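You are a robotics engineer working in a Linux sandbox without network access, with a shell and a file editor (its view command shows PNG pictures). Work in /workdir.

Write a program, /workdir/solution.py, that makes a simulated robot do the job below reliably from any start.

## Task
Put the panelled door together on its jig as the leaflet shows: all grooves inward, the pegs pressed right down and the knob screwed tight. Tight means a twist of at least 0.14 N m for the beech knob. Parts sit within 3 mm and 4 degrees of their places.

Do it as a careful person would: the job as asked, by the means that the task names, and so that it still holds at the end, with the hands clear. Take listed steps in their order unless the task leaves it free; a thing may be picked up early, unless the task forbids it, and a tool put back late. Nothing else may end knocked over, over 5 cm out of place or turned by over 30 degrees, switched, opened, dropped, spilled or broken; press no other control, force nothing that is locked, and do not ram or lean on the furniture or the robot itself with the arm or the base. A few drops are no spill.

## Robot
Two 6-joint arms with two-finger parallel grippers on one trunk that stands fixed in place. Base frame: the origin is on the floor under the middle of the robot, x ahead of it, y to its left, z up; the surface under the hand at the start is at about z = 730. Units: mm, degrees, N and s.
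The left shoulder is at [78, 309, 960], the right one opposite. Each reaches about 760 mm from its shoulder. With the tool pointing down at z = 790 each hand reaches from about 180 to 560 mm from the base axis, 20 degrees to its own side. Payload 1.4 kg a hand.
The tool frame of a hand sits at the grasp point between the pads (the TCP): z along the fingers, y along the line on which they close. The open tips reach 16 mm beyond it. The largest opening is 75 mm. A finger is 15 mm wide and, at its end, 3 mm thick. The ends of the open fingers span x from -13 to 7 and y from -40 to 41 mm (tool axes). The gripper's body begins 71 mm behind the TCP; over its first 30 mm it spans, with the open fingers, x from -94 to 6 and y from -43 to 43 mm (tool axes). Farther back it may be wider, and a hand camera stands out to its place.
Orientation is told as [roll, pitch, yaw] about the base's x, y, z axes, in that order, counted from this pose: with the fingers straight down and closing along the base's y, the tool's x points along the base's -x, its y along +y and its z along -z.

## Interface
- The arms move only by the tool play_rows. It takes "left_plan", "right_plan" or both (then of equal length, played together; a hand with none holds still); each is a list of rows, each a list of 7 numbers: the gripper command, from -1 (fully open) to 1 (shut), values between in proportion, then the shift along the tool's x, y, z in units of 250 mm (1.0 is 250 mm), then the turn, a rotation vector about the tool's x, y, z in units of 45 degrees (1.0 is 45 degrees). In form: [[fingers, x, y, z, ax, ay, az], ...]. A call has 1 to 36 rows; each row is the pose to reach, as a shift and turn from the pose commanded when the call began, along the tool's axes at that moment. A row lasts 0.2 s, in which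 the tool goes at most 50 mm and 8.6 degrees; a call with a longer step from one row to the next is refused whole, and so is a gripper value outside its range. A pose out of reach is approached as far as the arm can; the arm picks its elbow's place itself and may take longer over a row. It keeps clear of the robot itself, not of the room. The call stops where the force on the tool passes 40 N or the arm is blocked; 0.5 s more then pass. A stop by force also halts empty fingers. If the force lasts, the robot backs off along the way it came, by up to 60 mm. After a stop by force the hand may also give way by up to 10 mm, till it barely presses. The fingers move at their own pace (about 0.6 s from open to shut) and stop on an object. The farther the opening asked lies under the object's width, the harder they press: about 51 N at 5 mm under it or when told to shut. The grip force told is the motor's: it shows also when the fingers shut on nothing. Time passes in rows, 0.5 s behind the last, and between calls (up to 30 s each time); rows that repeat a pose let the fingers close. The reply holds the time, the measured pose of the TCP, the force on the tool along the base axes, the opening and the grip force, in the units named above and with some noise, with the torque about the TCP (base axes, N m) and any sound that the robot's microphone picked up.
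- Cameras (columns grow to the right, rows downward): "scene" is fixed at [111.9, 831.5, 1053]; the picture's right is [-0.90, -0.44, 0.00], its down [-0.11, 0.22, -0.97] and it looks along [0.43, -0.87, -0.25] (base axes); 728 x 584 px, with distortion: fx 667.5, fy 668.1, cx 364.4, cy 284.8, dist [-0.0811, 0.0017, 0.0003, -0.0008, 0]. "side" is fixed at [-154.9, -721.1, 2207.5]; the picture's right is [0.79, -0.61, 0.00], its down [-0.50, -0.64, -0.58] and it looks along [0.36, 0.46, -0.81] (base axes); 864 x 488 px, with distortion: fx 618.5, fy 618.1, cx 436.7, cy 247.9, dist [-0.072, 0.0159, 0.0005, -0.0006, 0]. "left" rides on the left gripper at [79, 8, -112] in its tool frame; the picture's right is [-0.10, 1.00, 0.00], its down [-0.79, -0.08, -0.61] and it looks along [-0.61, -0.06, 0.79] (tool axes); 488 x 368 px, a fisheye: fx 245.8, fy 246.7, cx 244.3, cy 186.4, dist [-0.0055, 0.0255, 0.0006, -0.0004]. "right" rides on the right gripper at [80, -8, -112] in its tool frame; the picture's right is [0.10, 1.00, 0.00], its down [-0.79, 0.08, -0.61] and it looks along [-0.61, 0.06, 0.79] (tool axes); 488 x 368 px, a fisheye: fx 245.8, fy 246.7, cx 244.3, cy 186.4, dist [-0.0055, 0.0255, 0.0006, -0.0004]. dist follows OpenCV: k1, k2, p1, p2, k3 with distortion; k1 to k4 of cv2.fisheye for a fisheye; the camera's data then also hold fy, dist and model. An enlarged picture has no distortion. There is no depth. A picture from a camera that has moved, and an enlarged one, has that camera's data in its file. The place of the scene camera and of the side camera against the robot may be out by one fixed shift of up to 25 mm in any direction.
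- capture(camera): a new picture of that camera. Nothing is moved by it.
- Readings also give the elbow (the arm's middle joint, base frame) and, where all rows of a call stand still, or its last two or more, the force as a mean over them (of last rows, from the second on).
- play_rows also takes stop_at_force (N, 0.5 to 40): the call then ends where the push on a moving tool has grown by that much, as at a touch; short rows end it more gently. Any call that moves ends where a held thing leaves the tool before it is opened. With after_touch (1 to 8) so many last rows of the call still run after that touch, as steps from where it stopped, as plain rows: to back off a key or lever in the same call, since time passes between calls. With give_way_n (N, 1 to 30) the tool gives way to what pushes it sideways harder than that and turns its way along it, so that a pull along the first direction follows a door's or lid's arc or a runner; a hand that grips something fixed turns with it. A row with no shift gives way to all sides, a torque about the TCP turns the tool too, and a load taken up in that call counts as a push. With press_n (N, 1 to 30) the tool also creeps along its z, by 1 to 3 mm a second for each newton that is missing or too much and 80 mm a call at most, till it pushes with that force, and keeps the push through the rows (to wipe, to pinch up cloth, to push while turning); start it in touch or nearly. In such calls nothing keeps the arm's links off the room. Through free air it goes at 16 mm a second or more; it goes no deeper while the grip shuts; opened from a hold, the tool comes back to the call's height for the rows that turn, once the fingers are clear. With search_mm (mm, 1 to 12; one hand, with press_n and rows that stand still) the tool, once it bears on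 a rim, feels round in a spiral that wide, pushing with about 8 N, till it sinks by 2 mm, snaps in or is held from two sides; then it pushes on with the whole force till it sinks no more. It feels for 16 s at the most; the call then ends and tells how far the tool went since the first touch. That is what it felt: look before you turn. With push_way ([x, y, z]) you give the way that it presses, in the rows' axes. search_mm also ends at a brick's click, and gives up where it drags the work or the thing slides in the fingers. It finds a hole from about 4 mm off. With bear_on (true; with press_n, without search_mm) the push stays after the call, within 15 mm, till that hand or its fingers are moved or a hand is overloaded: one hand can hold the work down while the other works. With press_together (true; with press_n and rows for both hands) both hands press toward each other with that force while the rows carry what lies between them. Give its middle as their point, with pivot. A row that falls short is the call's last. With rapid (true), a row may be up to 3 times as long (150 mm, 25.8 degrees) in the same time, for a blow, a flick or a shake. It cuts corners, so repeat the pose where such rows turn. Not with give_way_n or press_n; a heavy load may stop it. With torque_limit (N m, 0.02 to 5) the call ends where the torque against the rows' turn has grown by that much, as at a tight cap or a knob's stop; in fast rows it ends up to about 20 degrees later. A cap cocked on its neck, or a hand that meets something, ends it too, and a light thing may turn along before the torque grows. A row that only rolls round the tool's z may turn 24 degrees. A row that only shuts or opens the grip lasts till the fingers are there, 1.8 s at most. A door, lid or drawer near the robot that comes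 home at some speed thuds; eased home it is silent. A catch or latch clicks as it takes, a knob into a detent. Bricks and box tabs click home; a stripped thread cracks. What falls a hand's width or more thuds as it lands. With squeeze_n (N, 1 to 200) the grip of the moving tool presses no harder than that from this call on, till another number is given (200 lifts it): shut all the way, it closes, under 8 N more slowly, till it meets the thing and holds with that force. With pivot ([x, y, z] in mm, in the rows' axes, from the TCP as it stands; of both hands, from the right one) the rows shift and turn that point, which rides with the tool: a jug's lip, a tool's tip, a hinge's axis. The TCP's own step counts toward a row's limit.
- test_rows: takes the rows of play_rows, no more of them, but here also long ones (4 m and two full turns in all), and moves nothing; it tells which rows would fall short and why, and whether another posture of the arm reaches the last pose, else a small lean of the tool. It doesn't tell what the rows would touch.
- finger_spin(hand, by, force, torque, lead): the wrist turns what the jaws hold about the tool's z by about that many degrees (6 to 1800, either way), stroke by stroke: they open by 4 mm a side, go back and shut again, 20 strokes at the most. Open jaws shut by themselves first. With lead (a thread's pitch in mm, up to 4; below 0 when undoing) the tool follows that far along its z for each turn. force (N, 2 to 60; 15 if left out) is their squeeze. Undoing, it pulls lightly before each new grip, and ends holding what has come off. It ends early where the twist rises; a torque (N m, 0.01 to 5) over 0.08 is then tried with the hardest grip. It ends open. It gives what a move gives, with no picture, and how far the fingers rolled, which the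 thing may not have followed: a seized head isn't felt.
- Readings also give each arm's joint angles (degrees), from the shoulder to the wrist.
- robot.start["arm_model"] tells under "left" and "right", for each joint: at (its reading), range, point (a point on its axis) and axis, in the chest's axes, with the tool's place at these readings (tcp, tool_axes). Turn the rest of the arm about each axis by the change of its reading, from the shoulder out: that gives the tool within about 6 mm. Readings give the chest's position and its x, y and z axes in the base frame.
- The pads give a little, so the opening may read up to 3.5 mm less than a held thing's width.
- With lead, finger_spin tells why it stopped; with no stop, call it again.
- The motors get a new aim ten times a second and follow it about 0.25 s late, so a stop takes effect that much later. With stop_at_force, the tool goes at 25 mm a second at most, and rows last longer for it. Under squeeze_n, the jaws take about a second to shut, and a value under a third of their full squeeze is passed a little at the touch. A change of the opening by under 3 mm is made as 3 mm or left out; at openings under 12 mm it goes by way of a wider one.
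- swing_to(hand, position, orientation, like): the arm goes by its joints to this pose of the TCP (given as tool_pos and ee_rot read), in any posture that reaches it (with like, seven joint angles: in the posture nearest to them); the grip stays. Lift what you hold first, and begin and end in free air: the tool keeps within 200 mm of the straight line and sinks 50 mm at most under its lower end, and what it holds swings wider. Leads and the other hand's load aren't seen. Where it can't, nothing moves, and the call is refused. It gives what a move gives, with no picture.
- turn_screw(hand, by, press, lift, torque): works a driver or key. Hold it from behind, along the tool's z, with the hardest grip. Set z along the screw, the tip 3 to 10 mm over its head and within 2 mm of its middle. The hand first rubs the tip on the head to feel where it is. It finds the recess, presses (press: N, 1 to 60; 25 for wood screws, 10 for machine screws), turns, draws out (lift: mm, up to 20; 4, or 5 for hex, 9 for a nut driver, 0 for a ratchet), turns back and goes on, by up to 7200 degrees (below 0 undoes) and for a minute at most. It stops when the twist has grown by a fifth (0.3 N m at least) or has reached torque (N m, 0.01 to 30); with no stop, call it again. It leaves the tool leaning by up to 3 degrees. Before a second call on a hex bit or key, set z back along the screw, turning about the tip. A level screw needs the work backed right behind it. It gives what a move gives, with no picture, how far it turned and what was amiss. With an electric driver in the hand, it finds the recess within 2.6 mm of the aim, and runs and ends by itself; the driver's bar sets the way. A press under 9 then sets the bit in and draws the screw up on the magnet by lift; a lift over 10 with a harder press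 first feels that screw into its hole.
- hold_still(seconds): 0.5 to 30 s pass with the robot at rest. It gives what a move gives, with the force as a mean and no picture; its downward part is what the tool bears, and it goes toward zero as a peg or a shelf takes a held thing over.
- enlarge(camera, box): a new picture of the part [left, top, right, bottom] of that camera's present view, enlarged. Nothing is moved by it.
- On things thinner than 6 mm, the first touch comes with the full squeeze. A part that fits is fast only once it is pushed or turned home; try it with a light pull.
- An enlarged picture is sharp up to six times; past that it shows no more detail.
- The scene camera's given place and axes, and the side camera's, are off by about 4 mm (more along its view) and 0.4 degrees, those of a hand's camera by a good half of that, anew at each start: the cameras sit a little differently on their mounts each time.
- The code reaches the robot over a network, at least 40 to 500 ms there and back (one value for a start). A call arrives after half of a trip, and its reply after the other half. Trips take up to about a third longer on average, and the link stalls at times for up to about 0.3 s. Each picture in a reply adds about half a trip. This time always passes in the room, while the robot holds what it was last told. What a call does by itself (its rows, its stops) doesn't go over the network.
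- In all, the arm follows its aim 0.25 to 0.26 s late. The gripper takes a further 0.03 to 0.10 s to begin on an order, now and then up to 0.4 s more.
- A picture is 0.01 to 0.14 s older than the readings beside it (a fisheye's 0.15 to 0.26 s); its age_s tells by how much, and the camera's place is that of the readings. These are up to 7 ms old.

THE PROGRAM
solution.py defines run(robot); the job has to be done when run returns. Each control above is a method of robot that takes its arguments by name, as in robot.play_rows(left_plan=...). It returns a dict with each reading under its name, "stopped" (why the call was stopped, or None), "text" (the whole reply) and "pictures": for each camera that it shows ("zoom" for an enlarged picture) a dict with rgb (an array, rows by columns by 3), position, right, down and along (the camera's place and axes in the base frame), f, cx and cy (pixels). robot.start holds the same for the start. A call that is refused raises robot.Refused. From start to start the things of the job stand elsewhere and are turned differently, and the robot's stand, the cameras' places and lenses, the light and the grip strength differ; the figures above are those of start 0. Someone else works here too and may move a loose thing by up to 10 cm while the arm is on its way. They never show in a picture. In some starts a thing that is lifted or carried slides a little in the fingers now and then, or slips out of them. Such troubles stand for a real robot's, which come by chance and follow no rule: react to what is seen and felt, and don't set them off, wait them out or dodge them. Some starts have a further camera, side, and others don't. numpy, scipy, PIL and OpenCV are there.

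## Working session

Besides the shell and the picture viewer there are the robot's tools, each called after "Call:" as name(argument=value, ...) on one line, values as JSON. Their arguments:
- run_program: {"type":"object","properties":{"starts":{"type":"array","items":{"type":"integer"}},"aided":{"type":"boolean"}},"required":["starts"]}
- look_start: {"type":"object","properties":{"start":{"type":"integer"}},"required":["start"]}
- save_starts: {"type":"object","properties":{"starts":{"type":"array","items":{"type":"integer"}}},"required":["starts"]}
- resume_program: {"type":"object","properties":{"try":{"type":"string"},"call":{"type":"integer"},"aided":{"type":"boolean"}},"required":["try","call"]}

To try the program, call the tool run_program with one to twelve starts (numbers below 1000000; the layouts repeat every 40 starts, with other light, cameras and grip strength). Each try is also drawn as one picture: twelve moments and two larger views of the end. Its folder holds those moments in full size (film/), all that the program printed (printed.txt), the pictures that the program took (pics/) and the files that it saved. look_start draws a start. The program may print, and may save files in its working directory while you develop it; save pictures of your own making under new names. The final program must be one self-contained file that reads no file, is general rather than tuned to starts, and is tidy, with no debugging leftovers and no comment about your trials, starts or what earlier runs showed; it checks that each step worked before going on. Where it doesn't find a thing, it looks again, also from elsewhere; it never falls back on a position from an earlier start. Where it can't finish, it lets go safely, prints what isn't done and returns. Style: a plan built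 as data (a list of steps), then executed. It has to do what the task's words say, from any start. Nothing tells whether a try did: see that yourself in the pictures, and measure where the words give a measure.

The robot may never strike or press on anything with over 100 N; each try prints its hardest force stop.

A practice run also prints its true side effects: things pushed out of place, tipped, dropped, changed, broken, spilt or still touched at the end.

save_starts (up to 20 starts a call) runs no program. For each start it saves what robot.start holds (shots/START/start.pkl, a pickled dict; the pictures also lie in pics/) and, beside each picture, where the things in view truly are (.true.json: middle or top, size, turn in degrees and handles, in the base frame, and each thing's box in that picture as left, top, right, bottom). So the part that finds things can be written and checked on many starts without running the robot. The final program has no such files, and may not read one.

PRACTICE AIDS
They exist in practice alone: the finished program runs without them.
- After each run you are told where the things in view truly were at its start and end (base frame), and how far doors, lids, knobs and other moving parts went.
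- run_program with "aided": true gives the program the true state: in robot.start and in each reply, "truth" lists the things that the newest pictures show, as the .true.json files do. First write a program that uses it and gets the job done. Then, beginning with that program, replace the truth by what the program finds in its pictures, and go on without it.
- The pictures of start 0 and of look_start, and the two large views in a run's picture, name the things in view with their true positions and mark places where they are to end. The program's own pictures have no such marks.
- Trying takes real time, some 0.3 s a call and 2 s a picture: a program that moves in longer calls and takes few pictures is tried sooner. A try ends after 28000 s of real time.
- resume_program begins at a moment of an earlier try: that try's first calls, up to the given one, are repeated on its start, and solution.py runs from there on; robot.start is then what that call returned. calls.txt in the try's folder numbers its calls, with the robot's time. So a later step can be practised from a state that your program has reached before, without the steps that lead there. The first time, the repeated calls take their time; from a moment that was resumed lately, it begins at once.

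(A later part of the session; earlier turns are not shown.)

```bash
cd /workdir; ls dev dev/src; wc -l dev/src/*.py; cat dev/harness.py; cat dev/src/8_plan.py
```

```text
dev:
__pycache__
ba.pkl
ba.py
bak
build.sh
cal0.py
core.py
dbg.py
ed.py
harness.py
kin.py
kin0.py
replay.py
sheet.py
src
vis0.py

dev/src:
1_geometry.py
2_shapes.py
3_vision.py
4_filter.py
5_arm.py
6_grasp.py
7_job.py
8_plan.py
   143 dev/src/1_geometry.py
   124 dev/src/2_shapes.py
   299 dev/src/3_vision.py
   397 dev/src/4_filter.py
   291 dev/src/5_arm.py
   171 dev/src/6_grasp.py
   564 dev/src/7_job.py
    39 dev/src/8_plan.py
  2028 total
"""Development wrapper: logs calls, saves overlays and snapshots for resume_program."""
import os,sys,time,pickle,copy
os.environ.setdefault('OMP_NUM_THREADS','1')
import numpy as np
import core,dbg
from core import *
np.set_printoptions(precision=2,suppress=True,linewidth=200)
class Tap:
    def __init__(s,robot): s.r=robot;s.start=robot.start;s.Refused=robot.Refused;s.n=0;s.t=0;s.log=[];s.truth=robot.start.get('truth')
    def __getattr__(s,k):
        f=getattr(s.r,k)
        def g(**kw):
            s.n+=1;r=f(**kw);s.t=r.get('time',s.t)
            if r.get('truth'): s.truth=r['truth']
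            s.log.append((s.n,k,kw,{a:b for a,b in r.items() if a!='pictures'}))
            if 'out of reach' in r.get('text',''): say('  !!',[l for l in r['text'].split('\n') if 'out of reach' in l][0][:170])
            if r.get('stopped') or r.get('heard'): (note if r.get('heard')=='snap' else say)('  !!',k,r.get('stopped'),r.get('heard'))
            return r
        return g
TAP=None
def say(*a): print(f'[{TAP.n} {TAP.t:.0f}s]',*a,flush=True)
def ab(k): return ''.join(w[0] for w in k.split())
def fmt(T): return '(%.1f %.1f %.1f|%.1f %.1f %.1f)'%(*T[:3,3],*turn_of(T@flat(0,0,-yaw_of(T)))[:2],yaw_of(T))
def dump(job,name):
    objs=[job]+job.arms;keep=[o.robot for o in objs];rep=[(a.reply,getattr(a,'views',None)) for a in job.arms];ed=job.world.__dict__.pop('edges',None)
    for o in objs: o.robot=None
    for a in job.arms: a.reply={k:v for k,v in a.reply.items() if k!='pictures'};a.views=None
    sh={t:t.shape for t in job.world.things}
    for t in sh: t.shape=None
    pickle.dump(job,open(name,'wb'))
    for t in sh: t.shape=sh[t]
    for o,k in zip(objs,keep): o.robot=k
    for a,(r,v) in zip(job.arms,rep): a.reply,a.views=r,v
    job.world.edges=ed
def snap(job,tag=''):
    dump(job,f'snap_{TAP.n}.pkl');say('SNAP',tag)
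def load(path,robot=None):
    job=pickle.load(open(path,'rb'))
    for o in [job]+job.arms: o.robot=robot
    for t in job.world.things: t.shape=SHAPES[t.kind]
    class R: start=pickle.load(open('/workdir/shots/0/start.pkl','rb'))
    fresh=Job(R)
    for o,f in zip([job,job.world]+job.arms+job.world.things,[fresh,fresh.world]+fresh.arms+[fresh.world.jig]*30):
        for k,v in vars(f).items(): vars(o).setdefault(k,v)
    return job
VERBOSE=0;OVERLAY=True;LINES=[]
def note(*a):
    LINES.append(f'[{TAP.n} {TAP.t:.0f}s] '+' '.join(map(str,a)))
    if VERBOSE: print(LINES[-1],flush=True)
def say(*a):
    LINES.append(f'[{TAP.n} {TAP.t:.0f}s] '+' '.join(map(str,a)));print(LINES[-1],flush=True)
_ne=core.World.normal_equations
def ne(W,arm,edges,scale): W.edges=edges;return _ne(W,arm,edges,scale)
core.World.normal_equations=ne
_take=core.World.take_in
def take_in(W,arm,views):
    T0=arm.pose();f=_take(W,arm,views);D=arm.pose()[:3,3]-T0[:3,3]
    if TAP is None: return f
    bad=' '.join(f'{ab(k.kind)}:{v.count}/{v.share:.2f}/{v.worst:.1f}' for k,v in f.items() if (v.count>15 and (v.share<.8 or v.worst<.6) or k is arm.load or k is FOCUS[0]) and k.kind!='board')
    t=arm.load or FOCUS[0]
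    note(' look',arm.name[0],fmt(arm.pose()@TOOL_DOWN),'corr',D.round(1),bad,(('L' if arm.load else 'F')+fmt(t.pose())) if t else '',np.array(arm.reply[arm.name+'_ft_force']),arm.gap)
    if OVERLAY: dbg.save(dbg.overlay(W,arm,views,1.3),f'look_{TAP.n:04d}.jpg')
    return f
core.World.take_in=take_in
FOCUS=[None]
def trace(name,show):
    f=getattr(core.Job,name)
    def g(self,*a,**k):
        note('>',name,show(*a,**k));r=f(self,*a,**k)
        if isinstance(r,bool): note('<',name,r)
        return r
    setattr(core.Job,name,g)
def _g(g,*a,**k): FOCUS[0]=g.thing;return f'{g.thing.kind} {g.arm.name} off{g.offset:.0f} tilt{g.tilt}'
for n in ('pick','put_down','feed','release'): trace(n,_g)
_tap=core.Arm.tap
def _tp(a,hi,lo):
    _tap(a,hi,lo);L=a.load.T if a.load else np.eye(4);note('  tap aim',(lo@L)[:3,3].round(1),'got',(a.pose()@L)[:3,3].round(1),a.reply[a.name+'_ft_force'])
core.Arm.tap=_tp
trace('nudge',lambda t,*a,**k:t.kind)
_att=core.Job.attempt
def attempt(job,name,step,args):
    k=[p[0] for p in PLAN].index(name);dump(job,f'snap_{TAP.n}.pkl');n0=TAP.n;t0=TAP.t
    note('=====',k,name)
    _att(job,name,step,args)
    note('DONE',k,name,f'(from {n0})',fmt(FOCUS[0].pose()) if FOCUS[0] else '');SUM.append(f'{k}@{n0}');flush()
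core.Job.attempt=attempt
SUM=[]
core.print=lambda *a: say(*a)
def steps(robot,run=None,n=0,first=0,last=99,tries=None):
    """Run PLAN[first:last], from the start or from a snapshot."""
    r=tap(robot,n)
    if tries: core.TRIES=tries
    try:
        job=load(f'/workdir/runs/{run}/snap_{n}.pkl',r) if run else Job(r)
        for p in PLAN[first:last]: job.attempt(*p)
        snap(job)
        if last>=len(PLAN): job.finish()
    except (Trouble,robot.Refused) as e: say('TROUBLE',e);snap(job)
    finally: finish()
def flush():
    pickle.dump(TAP.log,open('log.pkl','wb'));open('trace.txt','w').write('\n'.join(LINES)+'\n')
def tap(robot,n=0):
    global TAP
    TAP=Tap(robot);TAP.n=n;return TAP
T0=time.time()
def finish():
    print('real %.0f s'%(time.time()-T0),' '.join(SUM));flush()
def things(job):
    for t in job.world.things[2:]: print('  ',t.kind,'LOST' if t.lost else fmt(t.pose()))


# ------------------------------------------------------------------ the plan

# Each step: what it does, the method, and the method's arguments. Goals are (x, y, yaw) on the board.
PLAN = [
    ("finding the jig", Job.find_jig, {}),
    ("finding the parts", Job.search, {}),
    ("right end rail", Job.slide_in, dict(kind="end rail", goal=(-11.5, -140, 0), entry=-43, let_go=-11.5)),
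    ("middle rail", Job.slide_in, dict(kind="middle rail", goal=(-11.5, 26, 0), entry=-43, let_go=-11.5)),
    ("left end rail", Job.slide_in, dict(kind="end rail", goal=(-11.5, 140, 180), entry=-43, let_go=-11.5)),
    ("first short panel", Job.slide_in, dict(kind="short panel", goal=(27, 82, 90), entry=-106, let_go=9)),
    ("first long panel", Job.slide_in, dict(kind="long panel", goal=(27, -56, 90), entry=-106, let_go=9)),
    ("long muntin", Job.slide_in, dict(kind="long muntin", goal=(-11.5, -56, 90), entry=-93, let_go=-30)),
    ("short muntin", Job.slide_in, dict(kind="short muntin", goal=(-11.5, 82, 90), entry=-93, let_go=-30)),
    ("second short panel", Job.slide_in, dict(kind="short panel", goal=(-50, 82, 90), entry=-106, let_go=-68)),
    ("second long panel", Job.slide_in, dict(kind="long panel", goal=(-50, -56, 90), entry=-106, let_go=-68)),
    ("knob stile", Job.slide_in, dict(kind="knob stile", goal=(-92.5, 0, 90), entry=-124, let_go=-92.5, tolerance=1.0)),
    ("left peg of the knob stile", Job.press_peg, dict(stile="knob stile", hole=1)),
    ("left peg of the hinge stile", Job.press_peg, dict(stile="hinge stile", hole=1)),
    ("right peg of the knob stile", Job.press_peg, dict(stile="knob stile", hole=0)),
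    ("right peg of the hinge stile", Job.press_peg, dict(stile="hinge stile", hole=0)),
    ("knob on its stud", Job.set_knob, {}),
    ("knob screwed tight", Job.screw_knob, {}),
    ("squaring the door", Job.square_door, {}),
    ("check of the door", Job.check_door, {}),
]


def run(robot):
    job, todo = Job(robot), list(PLAN)
    try:
        while todo:
            job.attempt(*todo[0])
            todo.pop(0)
        print("The door is put together.")
    except (Trouble, robot.Refused) as trouble:
        print(f"Stopped: {trouble}. Not done: {'; '.join(name for name, _, _ in todo)}.")
    job.finish()
```

```bash
cd /workdir; cat dev/src/7_job.py | sed -n 1,420p
```

```text
# ------------------------------------------------------------------ the job

KIT = ["knob stile", "middle rail", "end rail", "end rail", "long muntin", "short muntin",
       "long panel", "long panel", "short panel", "short panel", "knob"]
GRIP_FORCE, SPIN_GRIP, LIGHT_GRIP = 40, 15, 6
TIGHT = 0.2    # N m on the knob: the 0.14 that is asked for, and a margin for the reading
# Ever stronger efforts to slide a part that sticks: how far the aim leads it, and by how many mm and degrees it is wagged.
WAGS = [(10, 0, 0), (12, 2, 0.5), (14, 3, 1.5), (16, 4, 2), (18, 5, 3), (22, 6, 3)]
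# Where a peg or the knob is tapped down, around the seat as it was seen, till it drops in.
TAPS = np.r_[np.zeros((3, 3)), ring(1.2, 0, 5), ring(2.3, 0, 8)]
# Rounds of looks for lost parts: the spots' x and y, the camera's distance, and the hand's yaws by preference.
SEARCH = [((0,), (305, 100, -100, -305), 325, (90, -90, 0)), ((-100, 100), (330, 110, -110, -330), 290, (0, 45, -45))]
TRIES = 5


def tipped(T, lean, ahead=21.6):
    """A panel's pose T, tipped forward on its leading edge: so the hand that holds it leans away from the robot."""
    edge = pose((T[0, 3] + ahead, 0, 0))
    return edge @ pose(turn=(0, lean, 0)) @ inv(edge) @ T


def offset(thing, back=0.0):
    """How far a part's middle, or its point so far back toward the robot, is from where it belongs."""
    turn = wrap(yaw_of(thing.T) - yaw_of(thing.goal), 180)
    return thing.T[:2, 3] - thing.goal[:2, 3] - (0, back * math.sin(turn * RAD))


def misplaced(thing):
    return np.linalg.norm(offset(thing)) > 3 or abs(wrap(yaw_of(thing.T) - yaw_of(thing.goal), thing.shape.period)) > 4


class Job:
    def __init__(self, robot):
        self.robot, self.world = robot, World()
        self.arms = [Arm(robot, self.world, name) for name in ("left", "right")]
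        self.worker = self.arms[0]
        hinge = self.world.add_thing("hinge stile", flat(69, 0, 90), 1)
        hinge.goal, hinge.fixed = hinge.T, True
        for kind in KIT:
            self.world.add_thing(kind, flat(0, 300), 0).lost = True

    def use(self, arm):
        """Give this arm the board for itself."""
        for other in self.arms:
            other.idle = other is not arm
            if other.idle:
                other.park()
        self.worker = arm
        return arm

    def inspect(self, point, distance, yaws=(0, 90, -90)):
        """Look at a point with whichever hand sees it best. Tells whether one does."""
        _, T, arm = cheapest([(*arm.viewpoint(np.asarray(point, float), distance, yaws), arm) for arm in self.arms])
        if T is not None:
            self.use(arm).travel(T)
            arm.look()
        return T is not None

    def find_jig(self):
        world = self.world
        views = {name: View(picture) for name, picture in self.robot.start["pictures"].items()}
        for arm in self.arms:
            views[arm.name].hide_gripper(arm.mount.T, arm.gap)
        world.find_board(views.values())
        for arm in self.arms:
            look = [views[arm.name]] if arm.command is None else arm.shoot()
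            for y in (100, 0, 200, None):
                if world.first_fit(arm, look):
                    break
                T = None if y is None else arm.viewpoint(np.array([30, y * arm.side, 0]), 370, (0, 45, -45))[1]
                if T is None:
                    raise Trouble("the jig was not found")
                self.use(arm).travel(T)
                look = arm.shoot()
        for x, y in PEG_RACK:
            world.add_thing("peg", flat(x, y, 0, 2), 0.7)

    def search(self):
        """Look over the board till every part is found, beginning where a lost one was last."""
        lost = [thing for thing in self.world.things if thing.lost]
        last, looks, views = lost[0].T[:2, 3] if lost else (0, 0), [], []
        if lost and lost[0].trail:
            looks = [(last, 260, (90, -90, 0)), (last, 260, (0, 45, -45))]
        for xs, ys, distance, yaws in SEARCH:
            looks += [(spot, distance, yaws) for spot in sorted(itertools.product(xs, ys), key=lambda spot: math.dist(spot, last))]
        for spot, distance, yaws in looks:
            if lost and self.inspect((*spot, 10), distance, yaws):
                views += self.worker.views
                self.world.find_lost(views[-2:], len(views) > (1 if len(lost) < 3 else 4))
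                lost = [thing for thing in self.world.things if thing.lost]
        if lost:
            raise Trouble("not found: " + ", ".join(thing.kind for thing in lost))

    # -- taking and laying down

    def pick(self, grasp):
        """Take a thing with this grasp and lift it clear. Tells whether it is in the hand."""
        arm, thing, world = self.use(grasp.arm), grasp.thing, self.world
        _, planned, gap = grasp.pick_cost(thing.T, arm.obstacles(thing))
        turn, back = inv(thing.T) @ planned, grasp.rise * planned[:3, 2]
        arm.set_gap(gap)
        arm.travel(moved(grasp.tool(planned), *back))
        fit = arm.look()[thing]
        if thing.lost or fit.poor or np.abs(thing.T @ turn - planned)[:2].dot((40, 40, 0, 1)).max() > 8:
            return False
        tool = grasp.tool(thing.T @ turn)
        arm.settle(tool, 1.2, lead=arm.line(arm.pose(), moved(tool, *(0.1 * back)), 6))
        arm.set_gap(0, squeeze_n=GRIP_FORCE)
        if not -4.5 < arm.gap - grasp.width < 2:
            arm.set_gap(gap)
            arm.slide(moved(tool, *back))
            world.disturb(thing, 5)
            return False
        world.attach(thing, arm, turn)
        off, across = inv(grasp.hold @ thing.T), grasp.hold[:3, 1]    # the pads centre the thing and square it
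        off = pose(off[:3, 3] - across * (off[:3, 3] @ across), across * (turn_of(off) @ across))
        thing.T, arm.load, arm.grasp = inv(off @ grasp.hold), thing, grasp
        world.blur(thing.index, (0.4, 0.4, 0.3, 0.6, 0.6, 0.5))
        arm.slide(moved(tool, *back))
        return True

    def push(self, thing, point, way):
        """Push a lying thing with shut fingers along the line through point, by way or a little less. Tells whether a hand can."""
        _, arm, touch = plan_push(self.arms, thing, point, way)
        if arm is None:
            return False
        world, was, length, along = self.world, thing.T, np.linalg.norm(way), unit(way)
        behind, touch = moved(touch, *(-6 * along)), moved(touch, *(arm.play_of_tip * along))
        self.use(arm).set_gap(0, squeeze_n=200)
        arm.travel(moved(behind, z=22))
        arm.look()
        if thing.lost or np.linalg.norm(thing.T[:2, 3] - was[:2, 3]) > 3:
            return True
        arm.settle(behind, tries=1, lead=arm.line(arm.pose(), moved(behind, z=3), 6))
        tip, gone, aim = (2.5, 0, 10), 0.0, length - 1.5
        for _ in range(6):
            T = moved(touch, *(aim * along))
            arm.play(arm.trembling(arm.line(arm.pose(), T, 2.5) + [arm.aim(T)] * 3, 1.0))
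            gone = max(gone, (apply(arm.pose(), tip) - apply(touch, tip))[:2] @ along)
            if gone > length - 0.6:
                break
            aim += min(0.8 * (length - gone), 3)
        T, lengthwise = moved(was, *(gone * along)), thing.fixed and along[0] > 0.9
        if thing.fixed:
            self.stir(0.3 if lengthwise else 0.5 + length / 3)
            world.found_at(thing, T, 1.5 if lengthwise else 1.5 + length / 3)
        else:
            world.found_at(thing, resting(thing.shape, T, world.solids(thing)), 5)
        back = moved(arm.pose(), *(-6 * along))
        arm.follow(arm.line(arm.pose(), back, 2) + arm.line(back, moved(back, *(-3 * along), 26), 6))
        arm.look()
        if lengthwise:
            arm.play_of_tip = np.clip(arm.play_of_tip + 0.7 * (T[0, 3] - thing.T[0, 3]), 0, 3)
        return True

    def check_load(self, grasp, *details):
        """Look how the thing sits in the fingers."""
        arm, load, world = grasp.arm, grasp.thing, self.world
        arm.views = arm.shoot(details)
        before, results = world.save(), []
        for spread in (1, 4, 8):
            world.blur(load.index, grasp.slip * spread)
            fit = world.take_in(arm, arm.views)[load]
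            if fit.share > 0.8 and fit.worst > 0.5 or fit.count < 25 and spread == 1:
                return
            results.append((spread / 50 - max(fit.share, 0.6), world.save()))
            world.restore(before)
        world.restore(cheapest(results)[1])

    def bring(self, grasp, T, height=2.0):
        """Carry the load to rest this high over T."""
        arm = grasp.arm
        arm.travel(arm.holding(moved(T, z=height + 8)))
        self.check_load(grasp)
        for _ in range(3):
            arm.settle(arm.holding(moved(T, z=height)), tries=1)
            self.check_load(grasp)
            if np.linalg.norm(grasp.thing.pose()[:3, 3] - moved(T, z=height)[:3, 3]) < 4.5:
                return
            arm.slide(arm.holding(moved(T, z=height + 8)))
        raise Trouble(f"the {grasp.thing.kind} does not come down at its place")

    def release(self, grasp, room=20.0):
        """Let go of the load, which lies on something, draw the hand up and look at it."""
        arm, thing = grasp.arm, grasp.thing
        arm.play([arm.q - SETTLING_BIAS] * 2)
        T = thing.pose()
        arm.set_gap(min(75, grasp.width + room), squeeze_n=200)
        arm.load = None
        self.world.put(thing, flat(T[0, 3], T[1, 3], yaw_of(T)), np.multiply(1.5, LYING))
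        arm.slide(moved(arm.pose(), z=grasp.rise), 4)
        return arm.look()[thing]

    def put_down(self, grasp, T):
        arm = grasp.arm
        T = grasp.strain([T], arm.obstacles(), grasp.gap)[1][0]
        self.bring(grasp, T)
        arm.play(arm.shaken(arm.aim(arm.holding(T), (0, 0, -2))))
        self.release(grasp)

    def take(self, thing, stations):
        """Get the thing into a hand that can bring it through the stations. Gives the grasp, and the stations turned to suit."""
        for _ in range(8):
            if thing.hand is not None:
                grasp = thing.hand.grasp
                cost, turned = grasp.work_cost(stations, grasp.arm.obstacles())
                if cost < math.inf:
                    return grasp, turned
                self.lay_aside(grasp)
            if thing.lost:
                self.search()
            cost, grasp, via = plan_grasp(self.arms, thing, stations)
            if cost == math.inf:
                way = plan_shove(self.arms, thing) if ease_of_taking(self.arms, thing, thing.T) > 15 else None
                if way is None or not self.push(thing, thing.T[:2, 3], way):
                    raise Trouble(f"no hand can take the {thing.kind} to its place")
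            elif self.pick(grasp):
                self.check_load(grasp)
                if via is not None:
                    self.put_down(grasp, via)
        raise Trouble(f"the {thing.kind} could not be taken")

    def spare_places(self, thing):
        """Free places outside the work area, the nearest first."""
        here = thing.pose()
        places = [T for T in free_places(self.arms[0], thing, self.arms[0].obstacles(thing)) if not in_the_way(thing, T)]
        return sorted(places, key=lambda T: np.linalg.norm(T[:2, 3] - here[:2, 3]) + abs(wrap(yaw_of(T) - yaw_of(here), 180)))

    def lay_aside(self, grasp):
        things = grasp.arm.obstacles()
        T = next((T for T in self.spare_places(grasp.thing) if grasp.strain([T], things, grasp.gap)[0] < 6), None)
        if T is None:
            raise Trouble(f"there is no room to lay the {grasp.thing.kind} down")
        self.put_down(grasp, T)

    def clear_way(self):
        """Find what is lost, and take loose parts out of the work area."""
        self.search()
        for thing in self.world.things:
            if thing.kind in KIT and thing.goal is None and in_the_way(thing, thing.pose()):
                self.lay_aside(self.take(thing, self.spare_places(thing)[:1])[0])

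    # -- sliding parts together

    def stir(self, mm):
        """The parts of the door may have shifted."""
        for thing in self.world.things:
            if thing.goal is not None and thing.hand is None:
                self.world.disturb(thing, mm)

    def feed(self, grasp, start, end, beyond):
        """Slide the load along the board from start to end, wagging it where it sticks. Tells whether it got there.

        The grip is light, so the load stays flat however the soft wrist gives. The aim may lie so far beyond the end.
        """
        arm, load, hold = grasp.arm, grasp.thing, inv(grasp.thing.T)
        arm.play(arm.shaken(arm.aim(start @ hold, (0, 0, -2.5))))
        if not grasp.round:
            arm.set_gap(0, squeeze_n=LIGHT_GRIP)
        level = moved(end, start[0, 3] - end[0, 3])
        stalls, trim, origin = 0, 0.0, (level @ hold)[0, 3]

        def aim(x, lead, y=0.0, yaw=0.0):
            T = moved(level, x + 0.5 * lead, y + trim) @ flat(0, 0, yaw)
            return arm.aim(tipped(T, np.clip(tilt_of(start) - x - lead, 0, tilt_of(start))) @ hold, (0.1 * lead, 0, -2))

        while stalls < len(WAGS):
            (lead, sway, turn), was, x = WAGS[stalls], load.pose()[0, 3], arm.pose()[0, 3] - origin
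            lead = min(lead + 12 * (x > 15 and not stalls), end[0, 3] + beyond + 2 * stalls - was)
            phases = np.arange(16 if stalls else 6 + lead // 3) * math.pi / 4
            rows = [aim(x, lead * min(1, (k + 1) / (3 + lead / 4)), sway * math.sin(a), -turn * math.cos(a)) for k, a in enumerate(phases)]
            arm.play(arm.trembling(rows + [aim(x, lead)]))
            self.stir(0.4)
            self.check_load(grasp)
            if load.pose()[2, 3] > 5 + tilt_of(start) / 4:
                break
            if load.pose()[0, 3] > end[0, 3] - (1.0 if beyond > 5 else 4.0):
                return True
            stalls = 0 if load.pose()[0, 3] > was + 3 else stalls + 1
            trim = np.clip(trim + 0.6 * (start[1, 3] - load.pose()[1, 3]), -3, 3)
        return False

    def withdraw(self, grasp, start):
        """Slide the load back out of the door and let it lie there."""
        arm = grasp.arm
        for pull in (0.5, 1.5, 3):
            T = arm.holding(moved(start, -3))
            arm.play(arm.trembling([arm.aim(U, (-pull, 0, -1.5)) for U in blend(arm.pose(), T, 4 + rows_between(arm.pose(), T, 3, 2))]))
            self.stir(1.5)
            self.check_load(grasp)
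            if grasp.thing.pose()[0, 3] < start[0, 3] + 1:
                break
        self.release(grasp, 12)

    def nudge(self, thing, short, aside, back=0.0):
        """Push a part of the door if it is so far short of home, or its point so far back is so far aside. Tells whether it did."""
        x, y = offset(thing, back)
        point = thing.goal[:2, 3] + (x - back, y)
        return (x < -short and self.push(thing, point, np.array([-x, 0.0]))
                or abs(y) > aside and self.push(thing, point, np.array([0.0, -y])))

    def line_up_rails(self, tolerance):
        """Push the rails home and their free tenons into line, where other parts have moved them."""
        rails = [thing for thing in self.world.things if "rail" in thing.kind and thing.fixed]
        for _ in range(7):
            rails.sort(key=lambda rail: -abs(offset(rail, TENON_SPOT)[1]))
            if not any(self.nudge(rail, 3, tolerance, TENON_SPOT) for rail in rails):
                break
        return rails

    def choose(self, kind, goal, stations):
        """The part that is meant for this goal: of those not yet used, the easiest to bring there."""
        alike = [t for t in self.world.things if t.kind == kind]
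        free = [t for t in alike if t.goal is not None and np.abs(t.goal - goal)[:2, 3].max() < 20] or [t for t in alike if t.goal is None]
        thing = min(free, key=lambda t: plan_grasp(self.arms, t, stations)[0]) if len(free) > 1 else free[0]
        thing.goal = goal
        return thing

    def way_in(self, thing, entry, let_go, rails):
        """Where a part is set down and where it is let go: in line with the rails that it meets, and clear of their ends."""
        x, y = thing.goal[:2, 3]
        met = np.array([offset(rail, TENON_SPOT) for rail in rails if abs(rail.goal[1, 3] - y) < thing.shape.length / 2 + 25] or [(0, 0)])
        aside = np.clip((met[:, 1].min() + met[:, 1].max()) / 2, -3, 3)
        start, end = moved(thing.goal, entry - x + min(0, met[:, 0].min() + 1), aside), moved(thing.goal, let_go - x, aside)
        if "panel" in thing.kind:
            grasps, things = Grasp.options(self.arms, thing), self.arms[0].obstacles(thing)
            start = cheapest([(lean / 2 + min(g.work_cost([T, end], things)[0] for g in grasps), T)
                              for lean in (0, 4, 8, 12) for T in [tipped(start, lean)]])[1]
        return [start, end]

    def slide_in(self, kind, goal, entry, let_go, tolerance=2.5):
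        """Slide a part in along x from entry, once the rails are in line within the tolerance.

        It is let go at let_go, and pushed on with the fingertips if that is short of the goal.
        """
        goal = flat(*goal)
        thing = self.choose(kind, goal, [moved(goal, x - goal[0, 3]) for x in (entry, let_go)])
        if not thing.fixed:
            if thing.hand is not None:
                self.lay_aside(thing.hand.grasp)
            self.clear_way()
            rails = [] if "rail" in kind else self.line_up_rails(tolerance)
            grasp, (start, end) = self.take(thing, self.way_in(thing, entry, let_go, rails))
            self.bring(grasp, start)
            held_home = let_go == goal[0, 3]
            try:
                if not self.feed(grasp, start, end, 8 if held_home else 1):
                    raise Trouble(f"the {kind} sticks")
            except Trouble:
                if thing.hand is None:
                    thing.fixed = not thing.lost and thing.T[0, 3] > entry + 12
                else:
                    self.withdraw(grasp, start)
                raise
            self.release(grasp, 20 if held_home else 9)
            thing.fixed = True
        for _ in range(4):
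            self.nudge(thing, 1.3, math.inf)
        if offset(thing)[0] < -3:
            raise Trouble(f"the {kind} does not go home")

    # -- pegs and knob

    def part(self, kind):
        return next(thing for thing in self.world.things if thing.kind == kind)

    def set_in(self, thing, stile, spot, mouth, depth):
        """Take a peg or the knob and tap it down on its seat, a spot on a stile, till it drops in by about that depth.

        A touch beside the seat tells its height in the fingers, and each landing corrects the next aim.
        Gives the grasp, and the tool's pose as a function of the load's height.
        """
        def seat(z, yaw=0.0):
            return flat(*apply(stile.T, (*spot, 0))[:2], yaw, z)

        grasp, (over, _) = self.take(thing, [seat(mouth + 14), seat(mouth - depth)])
        arm, trim, top = grasp.arm, np.zeros(3), stile.shape.holes[0][2]
        beside = np.array([0, -np.sign(spot[0]) * (12 + 0.6 * grasp.width), 0])

        def tool(z):
            return arm.holding(seat(z, yaw_of(over)))

        def tap(aside, high, low):
            arm.tap(*(moved(tool(z), *(aside + trim)) for z in (high, low)))
            miss = seat(0)[:2, 3] + aside[:2] - thing.pose()[:2, 3]
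            trim[:2] = (trim[:2] + 0.6 * miss).clip(-4, 4)

        for k, aside in enumerate(np.tile(TAPS, (2, 1))):
            if k % 8 == 0:
                arm.travel(moved(tool(mouth + 14), *beside))
                self.stir(0.5)
                self.check_load(grasp)
                tap(beside, top + 12, top - 8)
                self.world.blur(thing.index, (0.3, 0, 1.5, 0, 0, 0))
                self.world.rests_at(thing, top - 0.5)
                self.check_load(grasp, seat(top)[:3, 3] + beside / 2)
                arm.slide(moved(tool(mouth + 10), *beside))
            tap(aside, mouth + 12, mouth - depth)
            if thing.pose()[2, 3] < mouth - 2.8:
                return grasp, tool
        raise Trouble(f"the {thing.kind} does not find its seat")

    def press_peg(self, stile, hole):
        stile = self.part(stile)
        spot = stile.shape.holes[hole][:2]
        seat = flat(*apply(stile.T, (*spot, 0))[:2])
        peg = self.choose("peg", seat, [moved(seat, z=z) for z in (34, 14)])
        if not peg.fixed:
            self.sink_peg(peg, stile, spot)
        arm = self.worker
        for _ in range(3):
            if "snap" not in arm.heard:
                self.press_top(arm, peg)
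        if "snap" not in arm.heard or peg.T[2, 3] > PEG_HOME + 3:
            raise Trouble("the peg is not right down")

    def sink_peg(self, peg, stile, spot):
        """Work a peg down through the stile and the tenon, and press it as hard as the grip holds."""
        grasp, tool = self.set_in(peg, stile, spot, 20, 7)
```

```bash
cd /workdir; cat dev/src/7_job.py | sed -n 420,600p; cat dev/src/6_grasp.py
```

```text
        grasp, tool = self.set_in(peg, stile, spot, 20, 7)
        arm = grasp.arm
        closing = stile.kind == "knob stile"    # a push toward the fence keeps that stile's joints closed
        arm.heard = ""
        for push, radius in ((4, 0), (10, 3), (16, 6), (24, 6)):
            heights = np.linspace(peg.pose()[2, 3] - 2, PEG_HOME - 1 - push / 4, 12)
            path = ring(radius, 0, 12, closing * push) * np.minimum(np.arange(1, 13) / 3, 1)[:, None]
            arm.follow([arm.aim(moved(tool(z), *p)) for z, p in zip(heights, path)])
            if not PEG_HOME + 6 < peg.pose()[2, 3] < 16:
                break
        if peg.pose()[2, 3] > PEG_HOME + 6:
            raise Trouble("the peg does not go down")
        arm.press(tool(peg.pose()[2, 3]), (5, 9, 13), closing)
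        arm.set_gap(grasp.gap, squeeze_n=200)
        arm.load = None
        self.world.put(peg, flat(*apply(stile.T, (*spot, 0))[:2], 0, PEG_HOME), (0.2, 0.2, 3, 0, 0, 0))
        peg.fixed = True
        arm.slide(moved(arm.pose(), z=grasp.rise + 3), 4)
        arm.look(apply(peg.T, (0, 0, 30)))

    def press_top(self, arm, peg):
        """Press on the top of a peg with shut fingertips."""
        arm.set_gap(0)
        tips = apply(arm.pose(), [(x, 0, TIP) for x in (0, 2.5, 5)])
        T, trim = moved(arm.pose(), *(apply(peg.T, (0, 0, 34)) - tips[np.argmin(tips[:, 2] - (0, 0.2, 0))])), np.zeros(3)
        for _ in range(5):
            arm.tap(moved(T, *trim[:2], 10), moved(T, *trim[:2], -6))
            miss = T[:3, 3] - arm.pose()[:3, 3]
            if np.linalg.norm(miss[:2]) < 1.5 and miss[2] < 4:
                break
            trim += 0.6 * miss
        arm.press(arm.pose(), (8, 14, 20, 25, 30, 35))
        arm.slide(moved(T, z=14), 4)
        arm.look(apply(peg.T, (0, 0, 30)))

    def set_knob(self):
        stile, knob = self.part("knob stile"), self.part("knob")
        grasp, tool = self.set_in(knob, stile, (STUD, 0), 32, 9)
        arm = grasp.arm
        arm.play(arm.shaken(arm.aim(tool(25), (0, 0, -3))))
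        if knob.pose()[2, 3] > 28:
            raise Trouble("the knob does not go on its stud")
        arm.play(arm.shaken(arm.aim(tool(26)), 4, 1.2))
        arm.set_gap(grasp.gap)
        arm.load, knob.fixed = None, True
        self.world.put(knob, flat(*apply(stile.T, (STUD, 0, 0))[:2], 0, 24), (0.2, 0.2, 0, 0, 0, 0))
        arm.slide(moved(arm.pose(), z=grasp.rise), 4)

    def on_knob(self, grasp, yaw):
        """The tool's pose around the knob on its stud."""
        return grasp.tool(flat(*apply(self.part("knob stile").T, (STUD, 0, 0))[:2], yaw, grasp.thing.T[2, 3]))

    def grip_knob(self, grasp, yaw, force, tolerance):
        """Look, come round the knob with open fingers, and shut them."""
        arm = grasp.arm
        self.stir(0.7)
        arm.look()
        T = self.on_knob(grasp, yaw)
        if np.abs(arm.pose() - T)[:3, 3].max() > tolerance:
            arm.settle(T, tolerance, lead=arm.line(arm.pose(), moved(T, z=1), 6))
        arm.set_gap(0, squeeze_n=force)
        if abs(arm.gap - grasp.width + 1) > 3:
            raise Trouble("the knob is not on its stud")

    def screw_knob(self):
        """Spin the knob down in strokes with a light grip, which slips when it seats; then tighten it with a firm one."""
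        stile, knob = self.part("knob stile"), self.part("knob")
        _, grasp, first, sweep, firm_from = plan_spin(self.arms, knob)
        arm, squeeze, yaws = self.use(grasp.arm), SPIN_GRIP, [first]
        arm.set_gap(grasp.gap)
        arm.travel(moved(self.on_knob(grasp, first), z=grasp.rise))
        for _ in range(3600 // sweep):
            firm, last = squeeze > SPIN_GRIP, yaws[-1]
            yaws = np.linspace(firm_from, firm_from - FIRM_STROKE, 10) if firm else np.linspace(first, first - sweep, 2 + sweep // 8)
            if last != yaws[0]:
                arm.follow([arm.aim(self.on_knob(grasp, yaw)) for yaw in np.linspace(last, yaws[0], 2 + int(abs(last - yaws[0])) // 8)[1:]])
            self.grip_knob(grasp, yaws[0], squeeze, 2 if firm else 3.5)
            square = np.clip(-0.6 * offset(stile), -1.5, 1.5)
            arm.follow([arm.aim(self.on_knob(grasp, yaw), (square[0] + firm * min(k + 1, 4), square[1], -1.5)) for k, yaw in enumerate(yaws[1:])])
            twist = arm.reply[arm.name + "_moment"][2]
            if firm:
                arm.follow([arm.aim(self.on_knob(grasp, yaws[-1]), (push, 0, 0)) for push in (3, 2, 1, 0)])
            arm.set_gap(grasp.gap)
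            if firm and twist > TIGHT:
                print(f"The knob is tight at {twist:.2f} N m.")
                arm.slide(moved(arm.pose(), z=grasp.rise), 4)
                return
            knob.T = moved(knob.T, z=-min((yaws[0] - yaws[-1]) / 360, knob.T[2, 3] - 20))
            squeeze = min(max(squeeze + 7, 23), 46) if twist > 0.065 else SPIN_GRIP
        raise Trouble("the knob does not get tight")

    def square_door(self):
        """The twist may have racked the frame within the play of its pegs: push it shut and square."""
        stile = self.part("knob stile")
        for _ in range(6):
            self.stir(1)
            self.inspect(apply(stile.goal, (100, 0, 15)), 220)
            if not self.nudge(stile, 1.4, 1.2):
                break
        if misplaced(stile):
            raise Trouble("the door is not square")

    # -- beginning, mishaps and end

    def check_door(self):
        """Look afresh at both ends of the door: every part has to be at its place."""
        parts = [thing for thing in self.world.things if thing.goal is not None and not thing.shape.round]
        for thing in parts:
            self.world.found_at(thing, thing.goal)
        for y in (90, -90):
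            self.inspect((-12, y, 15), 240)
        astray = [thing.kind for thing in parts if misplaced(thing)]
        if astray:
            raise Trouble("not at their places: " + ", ".join(astray))

    def attempt(self, name, step, arguments):
        """Do a step, beginning it again where it goes wrong."""
        for tries_left in reversed(range(TRIES)):
            try:
                return step(self, **arguments)
            except (Trouble, self.robot.Refused) as trouble:
                if not tries_left:
                    raise
                print(f"{name}: {trouble}. Trying again.")
                self.free_hands()

    def free_hands(self):
        """Open and raise each hand that is down among the parts without a load."""
        for arm in self.arms:
            if arm.load is None and arm.pose()[2, 3] < 60:
                arm.resume()
                if arm.gap > 3:
                    arm.set_gap(arm.gap + 10)
                arm.slide(moved(arm.pose(), z=70 - arm.pose()[2, 3]), 4)

    def finish(self):
        """Lay down what is still held, and take the hands away."""
        for arm in self.arms:
            try:
                if arm.load is not None:
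                    self.lay_aside(arm.grasp)
                self.free_hands()
                arm.park()
            except (Trouble, self.robot.Refused) as trouble:
                print(f"The {arm.name} hand is not clear: {trouble}.")


# ------------------------------------------------------------------ choosing a grasp

PAD = np.array([1.0, 0.0, 9.0])    # the middle of the pads' contact with a part, in the tool frame
# Things that are held by a round part: its diameter, and the fingertips' height over the thing's bottom.
ROUND_GRIPS = {"peg": (10, 24), "knob": (30, 13), "knob stile": (6, 21.5)}
FIRM_STROKE = 30
TILTS = (0, -8, 8, -16, 16, -24, 24, -32, -40)


def lowest_tip(T, gap):
    return min(apply(T, finger_corners(gap, sign).reshape(-1, 3))[:, 2].min() for sign in (-1, 1))


def cheapest(options, size=2):
    """The tuple with the lowest cost at its head."""
    return min(options, key=lambda option: option[0], default=(math.inf,) + (None,) * (size - 1))


class Grasp:
    """One way for an arm to hold a thing: fingers across its width, so far along it, the hand tilted along it."""

    def __init__(self, arm, thing, flip, offset, tilt):
        self.arm, self.thing, self.offset, self.tilt, self.round = arm, thing, offset, tilt, thing.kind in ROUND_GRIPS
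        rolled = min(16 * abs(thing.pose()[2, 1]), 3.5 if "panel" in thing.kind else 5)    # the lower finger has to clear the board
        self.width, level = ROUND_GRIPS.get(thing.kind, (thing.shape.width, 3.5 + rolled))
        self.gap, self.rise = min(75.0, self.width + 20), thing.shape.height + 12 - level
        G = flat(offset, 0, flip) @ pose(turn=(0, tilt, 0)) @ TOOL_DOWN @ pose(-PAD)
        self.hold = moved(G, z=level - lowest_tip(G, 0))
        self.awkward = (tilt / 14) ** 2 + (0 if self.round else (offset / (0.2 * thing.shape.length)) ** 2)
        self.slip = np.array((0.3, 0.1, 0.6, 0.4, 1.0, 1.0) if self.round else (1.0, 0.1, 0.6, 0.3, 1.5, 0.2))

    @staticmethod
    def options(arms, thing):
        shape = thing.shape
        flips, offsets = range(0, shape.period, 180), [k * shape.length / 10 for k in (0, -1, 1, -2, 2)]
        if thing.kind in ROUND_GRIPS:
            flips, offsets = range(0, shape.period, 15), [0 if shape.round else STUD]
        return [Grasp(arm, thing, *choice) for arm in arms for choice in itertools.product(flips, offsets, TILTS)]

    def tool(self, T):
        """The tool's pose for the thing at T."""
        return T @ self.hold

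    def strain(self, stations, things, gap):
        """The cost of having the thing at these poses, and those poses, turned as suits best if the thing allows."""
        shape, best = self.thing.shape, (math.inf, None)
        turned = [[T @ flat(0, 0, turn) for T in stations] for turn in range(0, 360, shape.period)]
        for cost, poses in sorted(((max(self.arm.stretch(self.tool(T)) for T in poses), poses) for poses in turned), key=lambda o: o[0]):
            if cost < best[0]:
                room = min(self.arm.clearance(self.tool(T), gap, things) for T in poses)
                cost += 6 * any(self.arm.hidden(self.tool(T), T[:3, 3]) for T in poses)
                best = cheapest([best, (cost + max(0, 7 - room) / 3 if room > 1 else math.inf, poses)])
        return best

    def pick_cost(self, T, things):
        """The cost of taking the thing where it lies at T, its pose for that, and the gap of the fingers."""
        for extra, gap in ((0, self.gap), (4, self.width + 12)):
            cost, poses = self.strain([T], things, gap)
            if poses:
                return self.awkward + extra + cost, poses[0], gap
        return math.inf, None, None

    def work_cost(self, stations, things):
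        if self.thing.kind == "knob" and self.tilt:
            return math.inf, None
        cost, poses = self.strain(stations, things, self.width + 5)
        return self.awkward + cost, poses


def free_places(arm, thing, things):
    """Poses on the board where the thing could lie with room around it."""
    outline = thing.shape.edges[::3]
    for x, y in itertools.product(range(-150, 150, 30), range(-330, 331, 55)):
        for yaw in range(0, thing.shape.period, 45):
            points = apply(flat(x, y, yaw), outline)
            if (np.abs(points[:, :2]) < (171, 395)).all() and arm.room(points, np.zeros(len(points)), things) > 14:
                yield flat(x, y, yaw)


def in_the_way(thing, T):
    """Whether a thing lying at T reaches into the area in which the door is put together."""
    x, y, _ = apply(T, thing.shape.edges).T
    return ((x < 90) & (np.abs(y) < 174)).any()


def plan_grasp(arms, thing, stations):
    """The best grasp of the thing on its way to the stations: cost, grasp, and the place for a regrasp or None."""
    things = arms[0].obstacles(thing)
    grasps = Grasp.options(arms, thing)
    picks = [(g.pick_cost(thing.T, things)[0], g) for g in grasps]
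    works = [(g.work_cost(stations, things)[0], g) for g in grasps]
    best = cheapest([(pick + work, g, None) for (pick, g), (work, _) in zip(picks, works) if pick < 20], 3)
    if best[0] > (19 if thing.kind == "peg" else 9):
        picks, works = ([o for arm in arms for o in sorted((o for o in options if o[1].arm is arm and o[0] < math.inf), key=lambda o: o[0])[:6]]
                        for options in (picks, works))
        for T in free_places(arms[0], thing, things):
            cost = 7 + (np.linalg.norm(T[:2, 3] - thing.T[:2, 3]) + np.linalg.norm(T[:2, 3] - stations[0][:2, 3])) / 300
            if cost + cheapest(picks)[0] + cheapest(works)[0] < best[0]:
                down, grasp = cheapest([(c + g.strain([T], things, g.gap)[0], g) for c, g in picks if cost + c + cheapest(works)[0] < best[0]])
                up = [c + g.awkward + g.strain([T], things, g.gap)[0] for c, g in works if cost + down + c < best[0]]
                best = cheapest([best, (cost + down + min(up, default=math.inf), grasp, T)])
    return best


def plan_push(arms, thing, point, way):
    """The best way to push a thing with shut fingers, by way along the line through point: cost, arm, the tool's pose at first touch."""
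    things, (points, _), options = arms[0].obstacles(thing), hand_points(0), []
    line = flat(*point, math.degrees(math.atan2(way[1], way[0])))
    along, outline = line[:2, 0], apply(inv(line) @ thing.T, thing.shape.edges)
    behind = outline[np.abs(outline[:, 1]) < 12, 0].min() - 30
    for level, yaw, lean, tilt, arm in itertools.product((4, 15, 23), (-90, 90, 0, 180), (0, -10, 10, -20, 20), TILTS, arms):
        cost = (tilt / 14) ** 2 + (lean / 8) ** 2 + level / 8 + (yaw % 180 == 0)
        if cost < cheapest(options)[0]:
            T = flat(0, 0, yaw) @ pose(turn=(lean, 0, 0)) @ pose(turn=(0, tilt, 0)) @ TOOL_DOWN
            T = line @ moved(T, behind, -apply(T, (2.5, 0, 13))[1], level - lowest_tip(T, 0))
            if arm.reach(moved(T, *(25 * along + way))) is None:
                continue
            for _ in range(5):
                apart = distances(thing.shape, thing.T, apply(T, points)).min()
                T = moved(T, *(apart * along))
            path = [moved(T, *shift) for shift in (-7 * along, way / 2, way + 4 * along)]
            cost += max(map(arm.stretch, path)) + 3 * arm.hidden(T, thing.T[:3, 3]) if apart < 0.5 else math.inf
            room = min(arm.clearance(U, 0, things) for U in path) if cost < cheapest(options)[0] else 0
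            options.append((cost + max(0, 7 - room) / 3 if room > 1 else math.inf, arm, T))
    return cheapest(options, 3)


def ease_of_taking(arms, thing, T):
    """The cost of the best grasp of a thing that lies at T, 30 at most."""
    things, best = arms[0].obstacles(thing), 30
    for grasp in sorted(Grasp.options(arms, thing), key=lambda g: g.awkward):
        if grasp.awkward < best - 1:
            best = min(best, grasp.pick_cost(T, things)[0])
    return best


def plan_shove(arms, thing):
    """The push that takes a thing to where it is easier to grip, without running into others; None if there is none."""
    solids, options, best = arms[0].world.solids(thing), [], (math.inf, None)
    for heading, length in itertools.product(range(0, 360, 90), (22, 45)):
        way = length * flat(0, 0, yaw_of(thing.T) + heading)[:2, 0]
        path = [resting(thing.shape, moved(thing.T, *(share * way)), solids) for share in (0.3, 0.6, 1, 1.15)]
        if all(-1 < T[2, 3] < thing.T[2, 3] + 2.5 for T in path) and (np.abs(path[-1][:2, 3]) < (160, 385)).all():
            options.append((ease_of_taking(arms, thing, path[2]) + length / 30 + np.linalg.norm(path[2][:2, 3]) / 50, way))
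    for cost, way in sorted(options, key=lambda option: option[0]):
        if cost < best[0]:
            best = cheapest([best, (cost + plan_push(arms, thing, thing.T[:2, 3], way)[0] / 2, way)])
    return best[1]


def plan_spin(arms, knob):
    """The best way to turn the knob clockwise in strokes: cost, grasp, the yaw at which a stroke begins, and its angle.

    Last comes the yaw at which a short firm stroke begins: there the pads close along x, and can push the stile too.
    """
    things, options = arms[0].obstacles(knob), []
    for arm in arms:
        grasp = Grasp(arm, knob, 0, 0, 0)
        tools = {yaw: grasp.tool(flat(*knob.T[:2, 3], yaw, 18)) for yaw in range(0, 360, 15)}
        costs = {yaw: arm.stretch(T) if arm.clearance(T, grasp.gap, things) > 2 else math.inf for yaw, T in tools.items()}
        for first, sweep in itertools.product(tools, (150, 120, 90, 60)):
            rolls = [arm.joints_for(tools[(first - a) % 360]) for a in (0, sweep)]
            cost = max(costs[(first - a) % 360] for a in range(0, sweep + 1, 15))
            if cost < math.inf and abs(rolls[0][5] - rolls[1][5]) < sweep + 40:
                askew, firm = min((abs(wrap(first - a - FIRM_STROKE / 2 - 90, 180)), a) for a in range(0, sweep - FIRM_STROKE + 1, 15))
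                options.append((cost + 300 / sweep + askew / 8, grasp, first, sweep, first - firm))
    if not options:
        raise Trouble("no hand can turn the knob")
    return cheapest(options)
```

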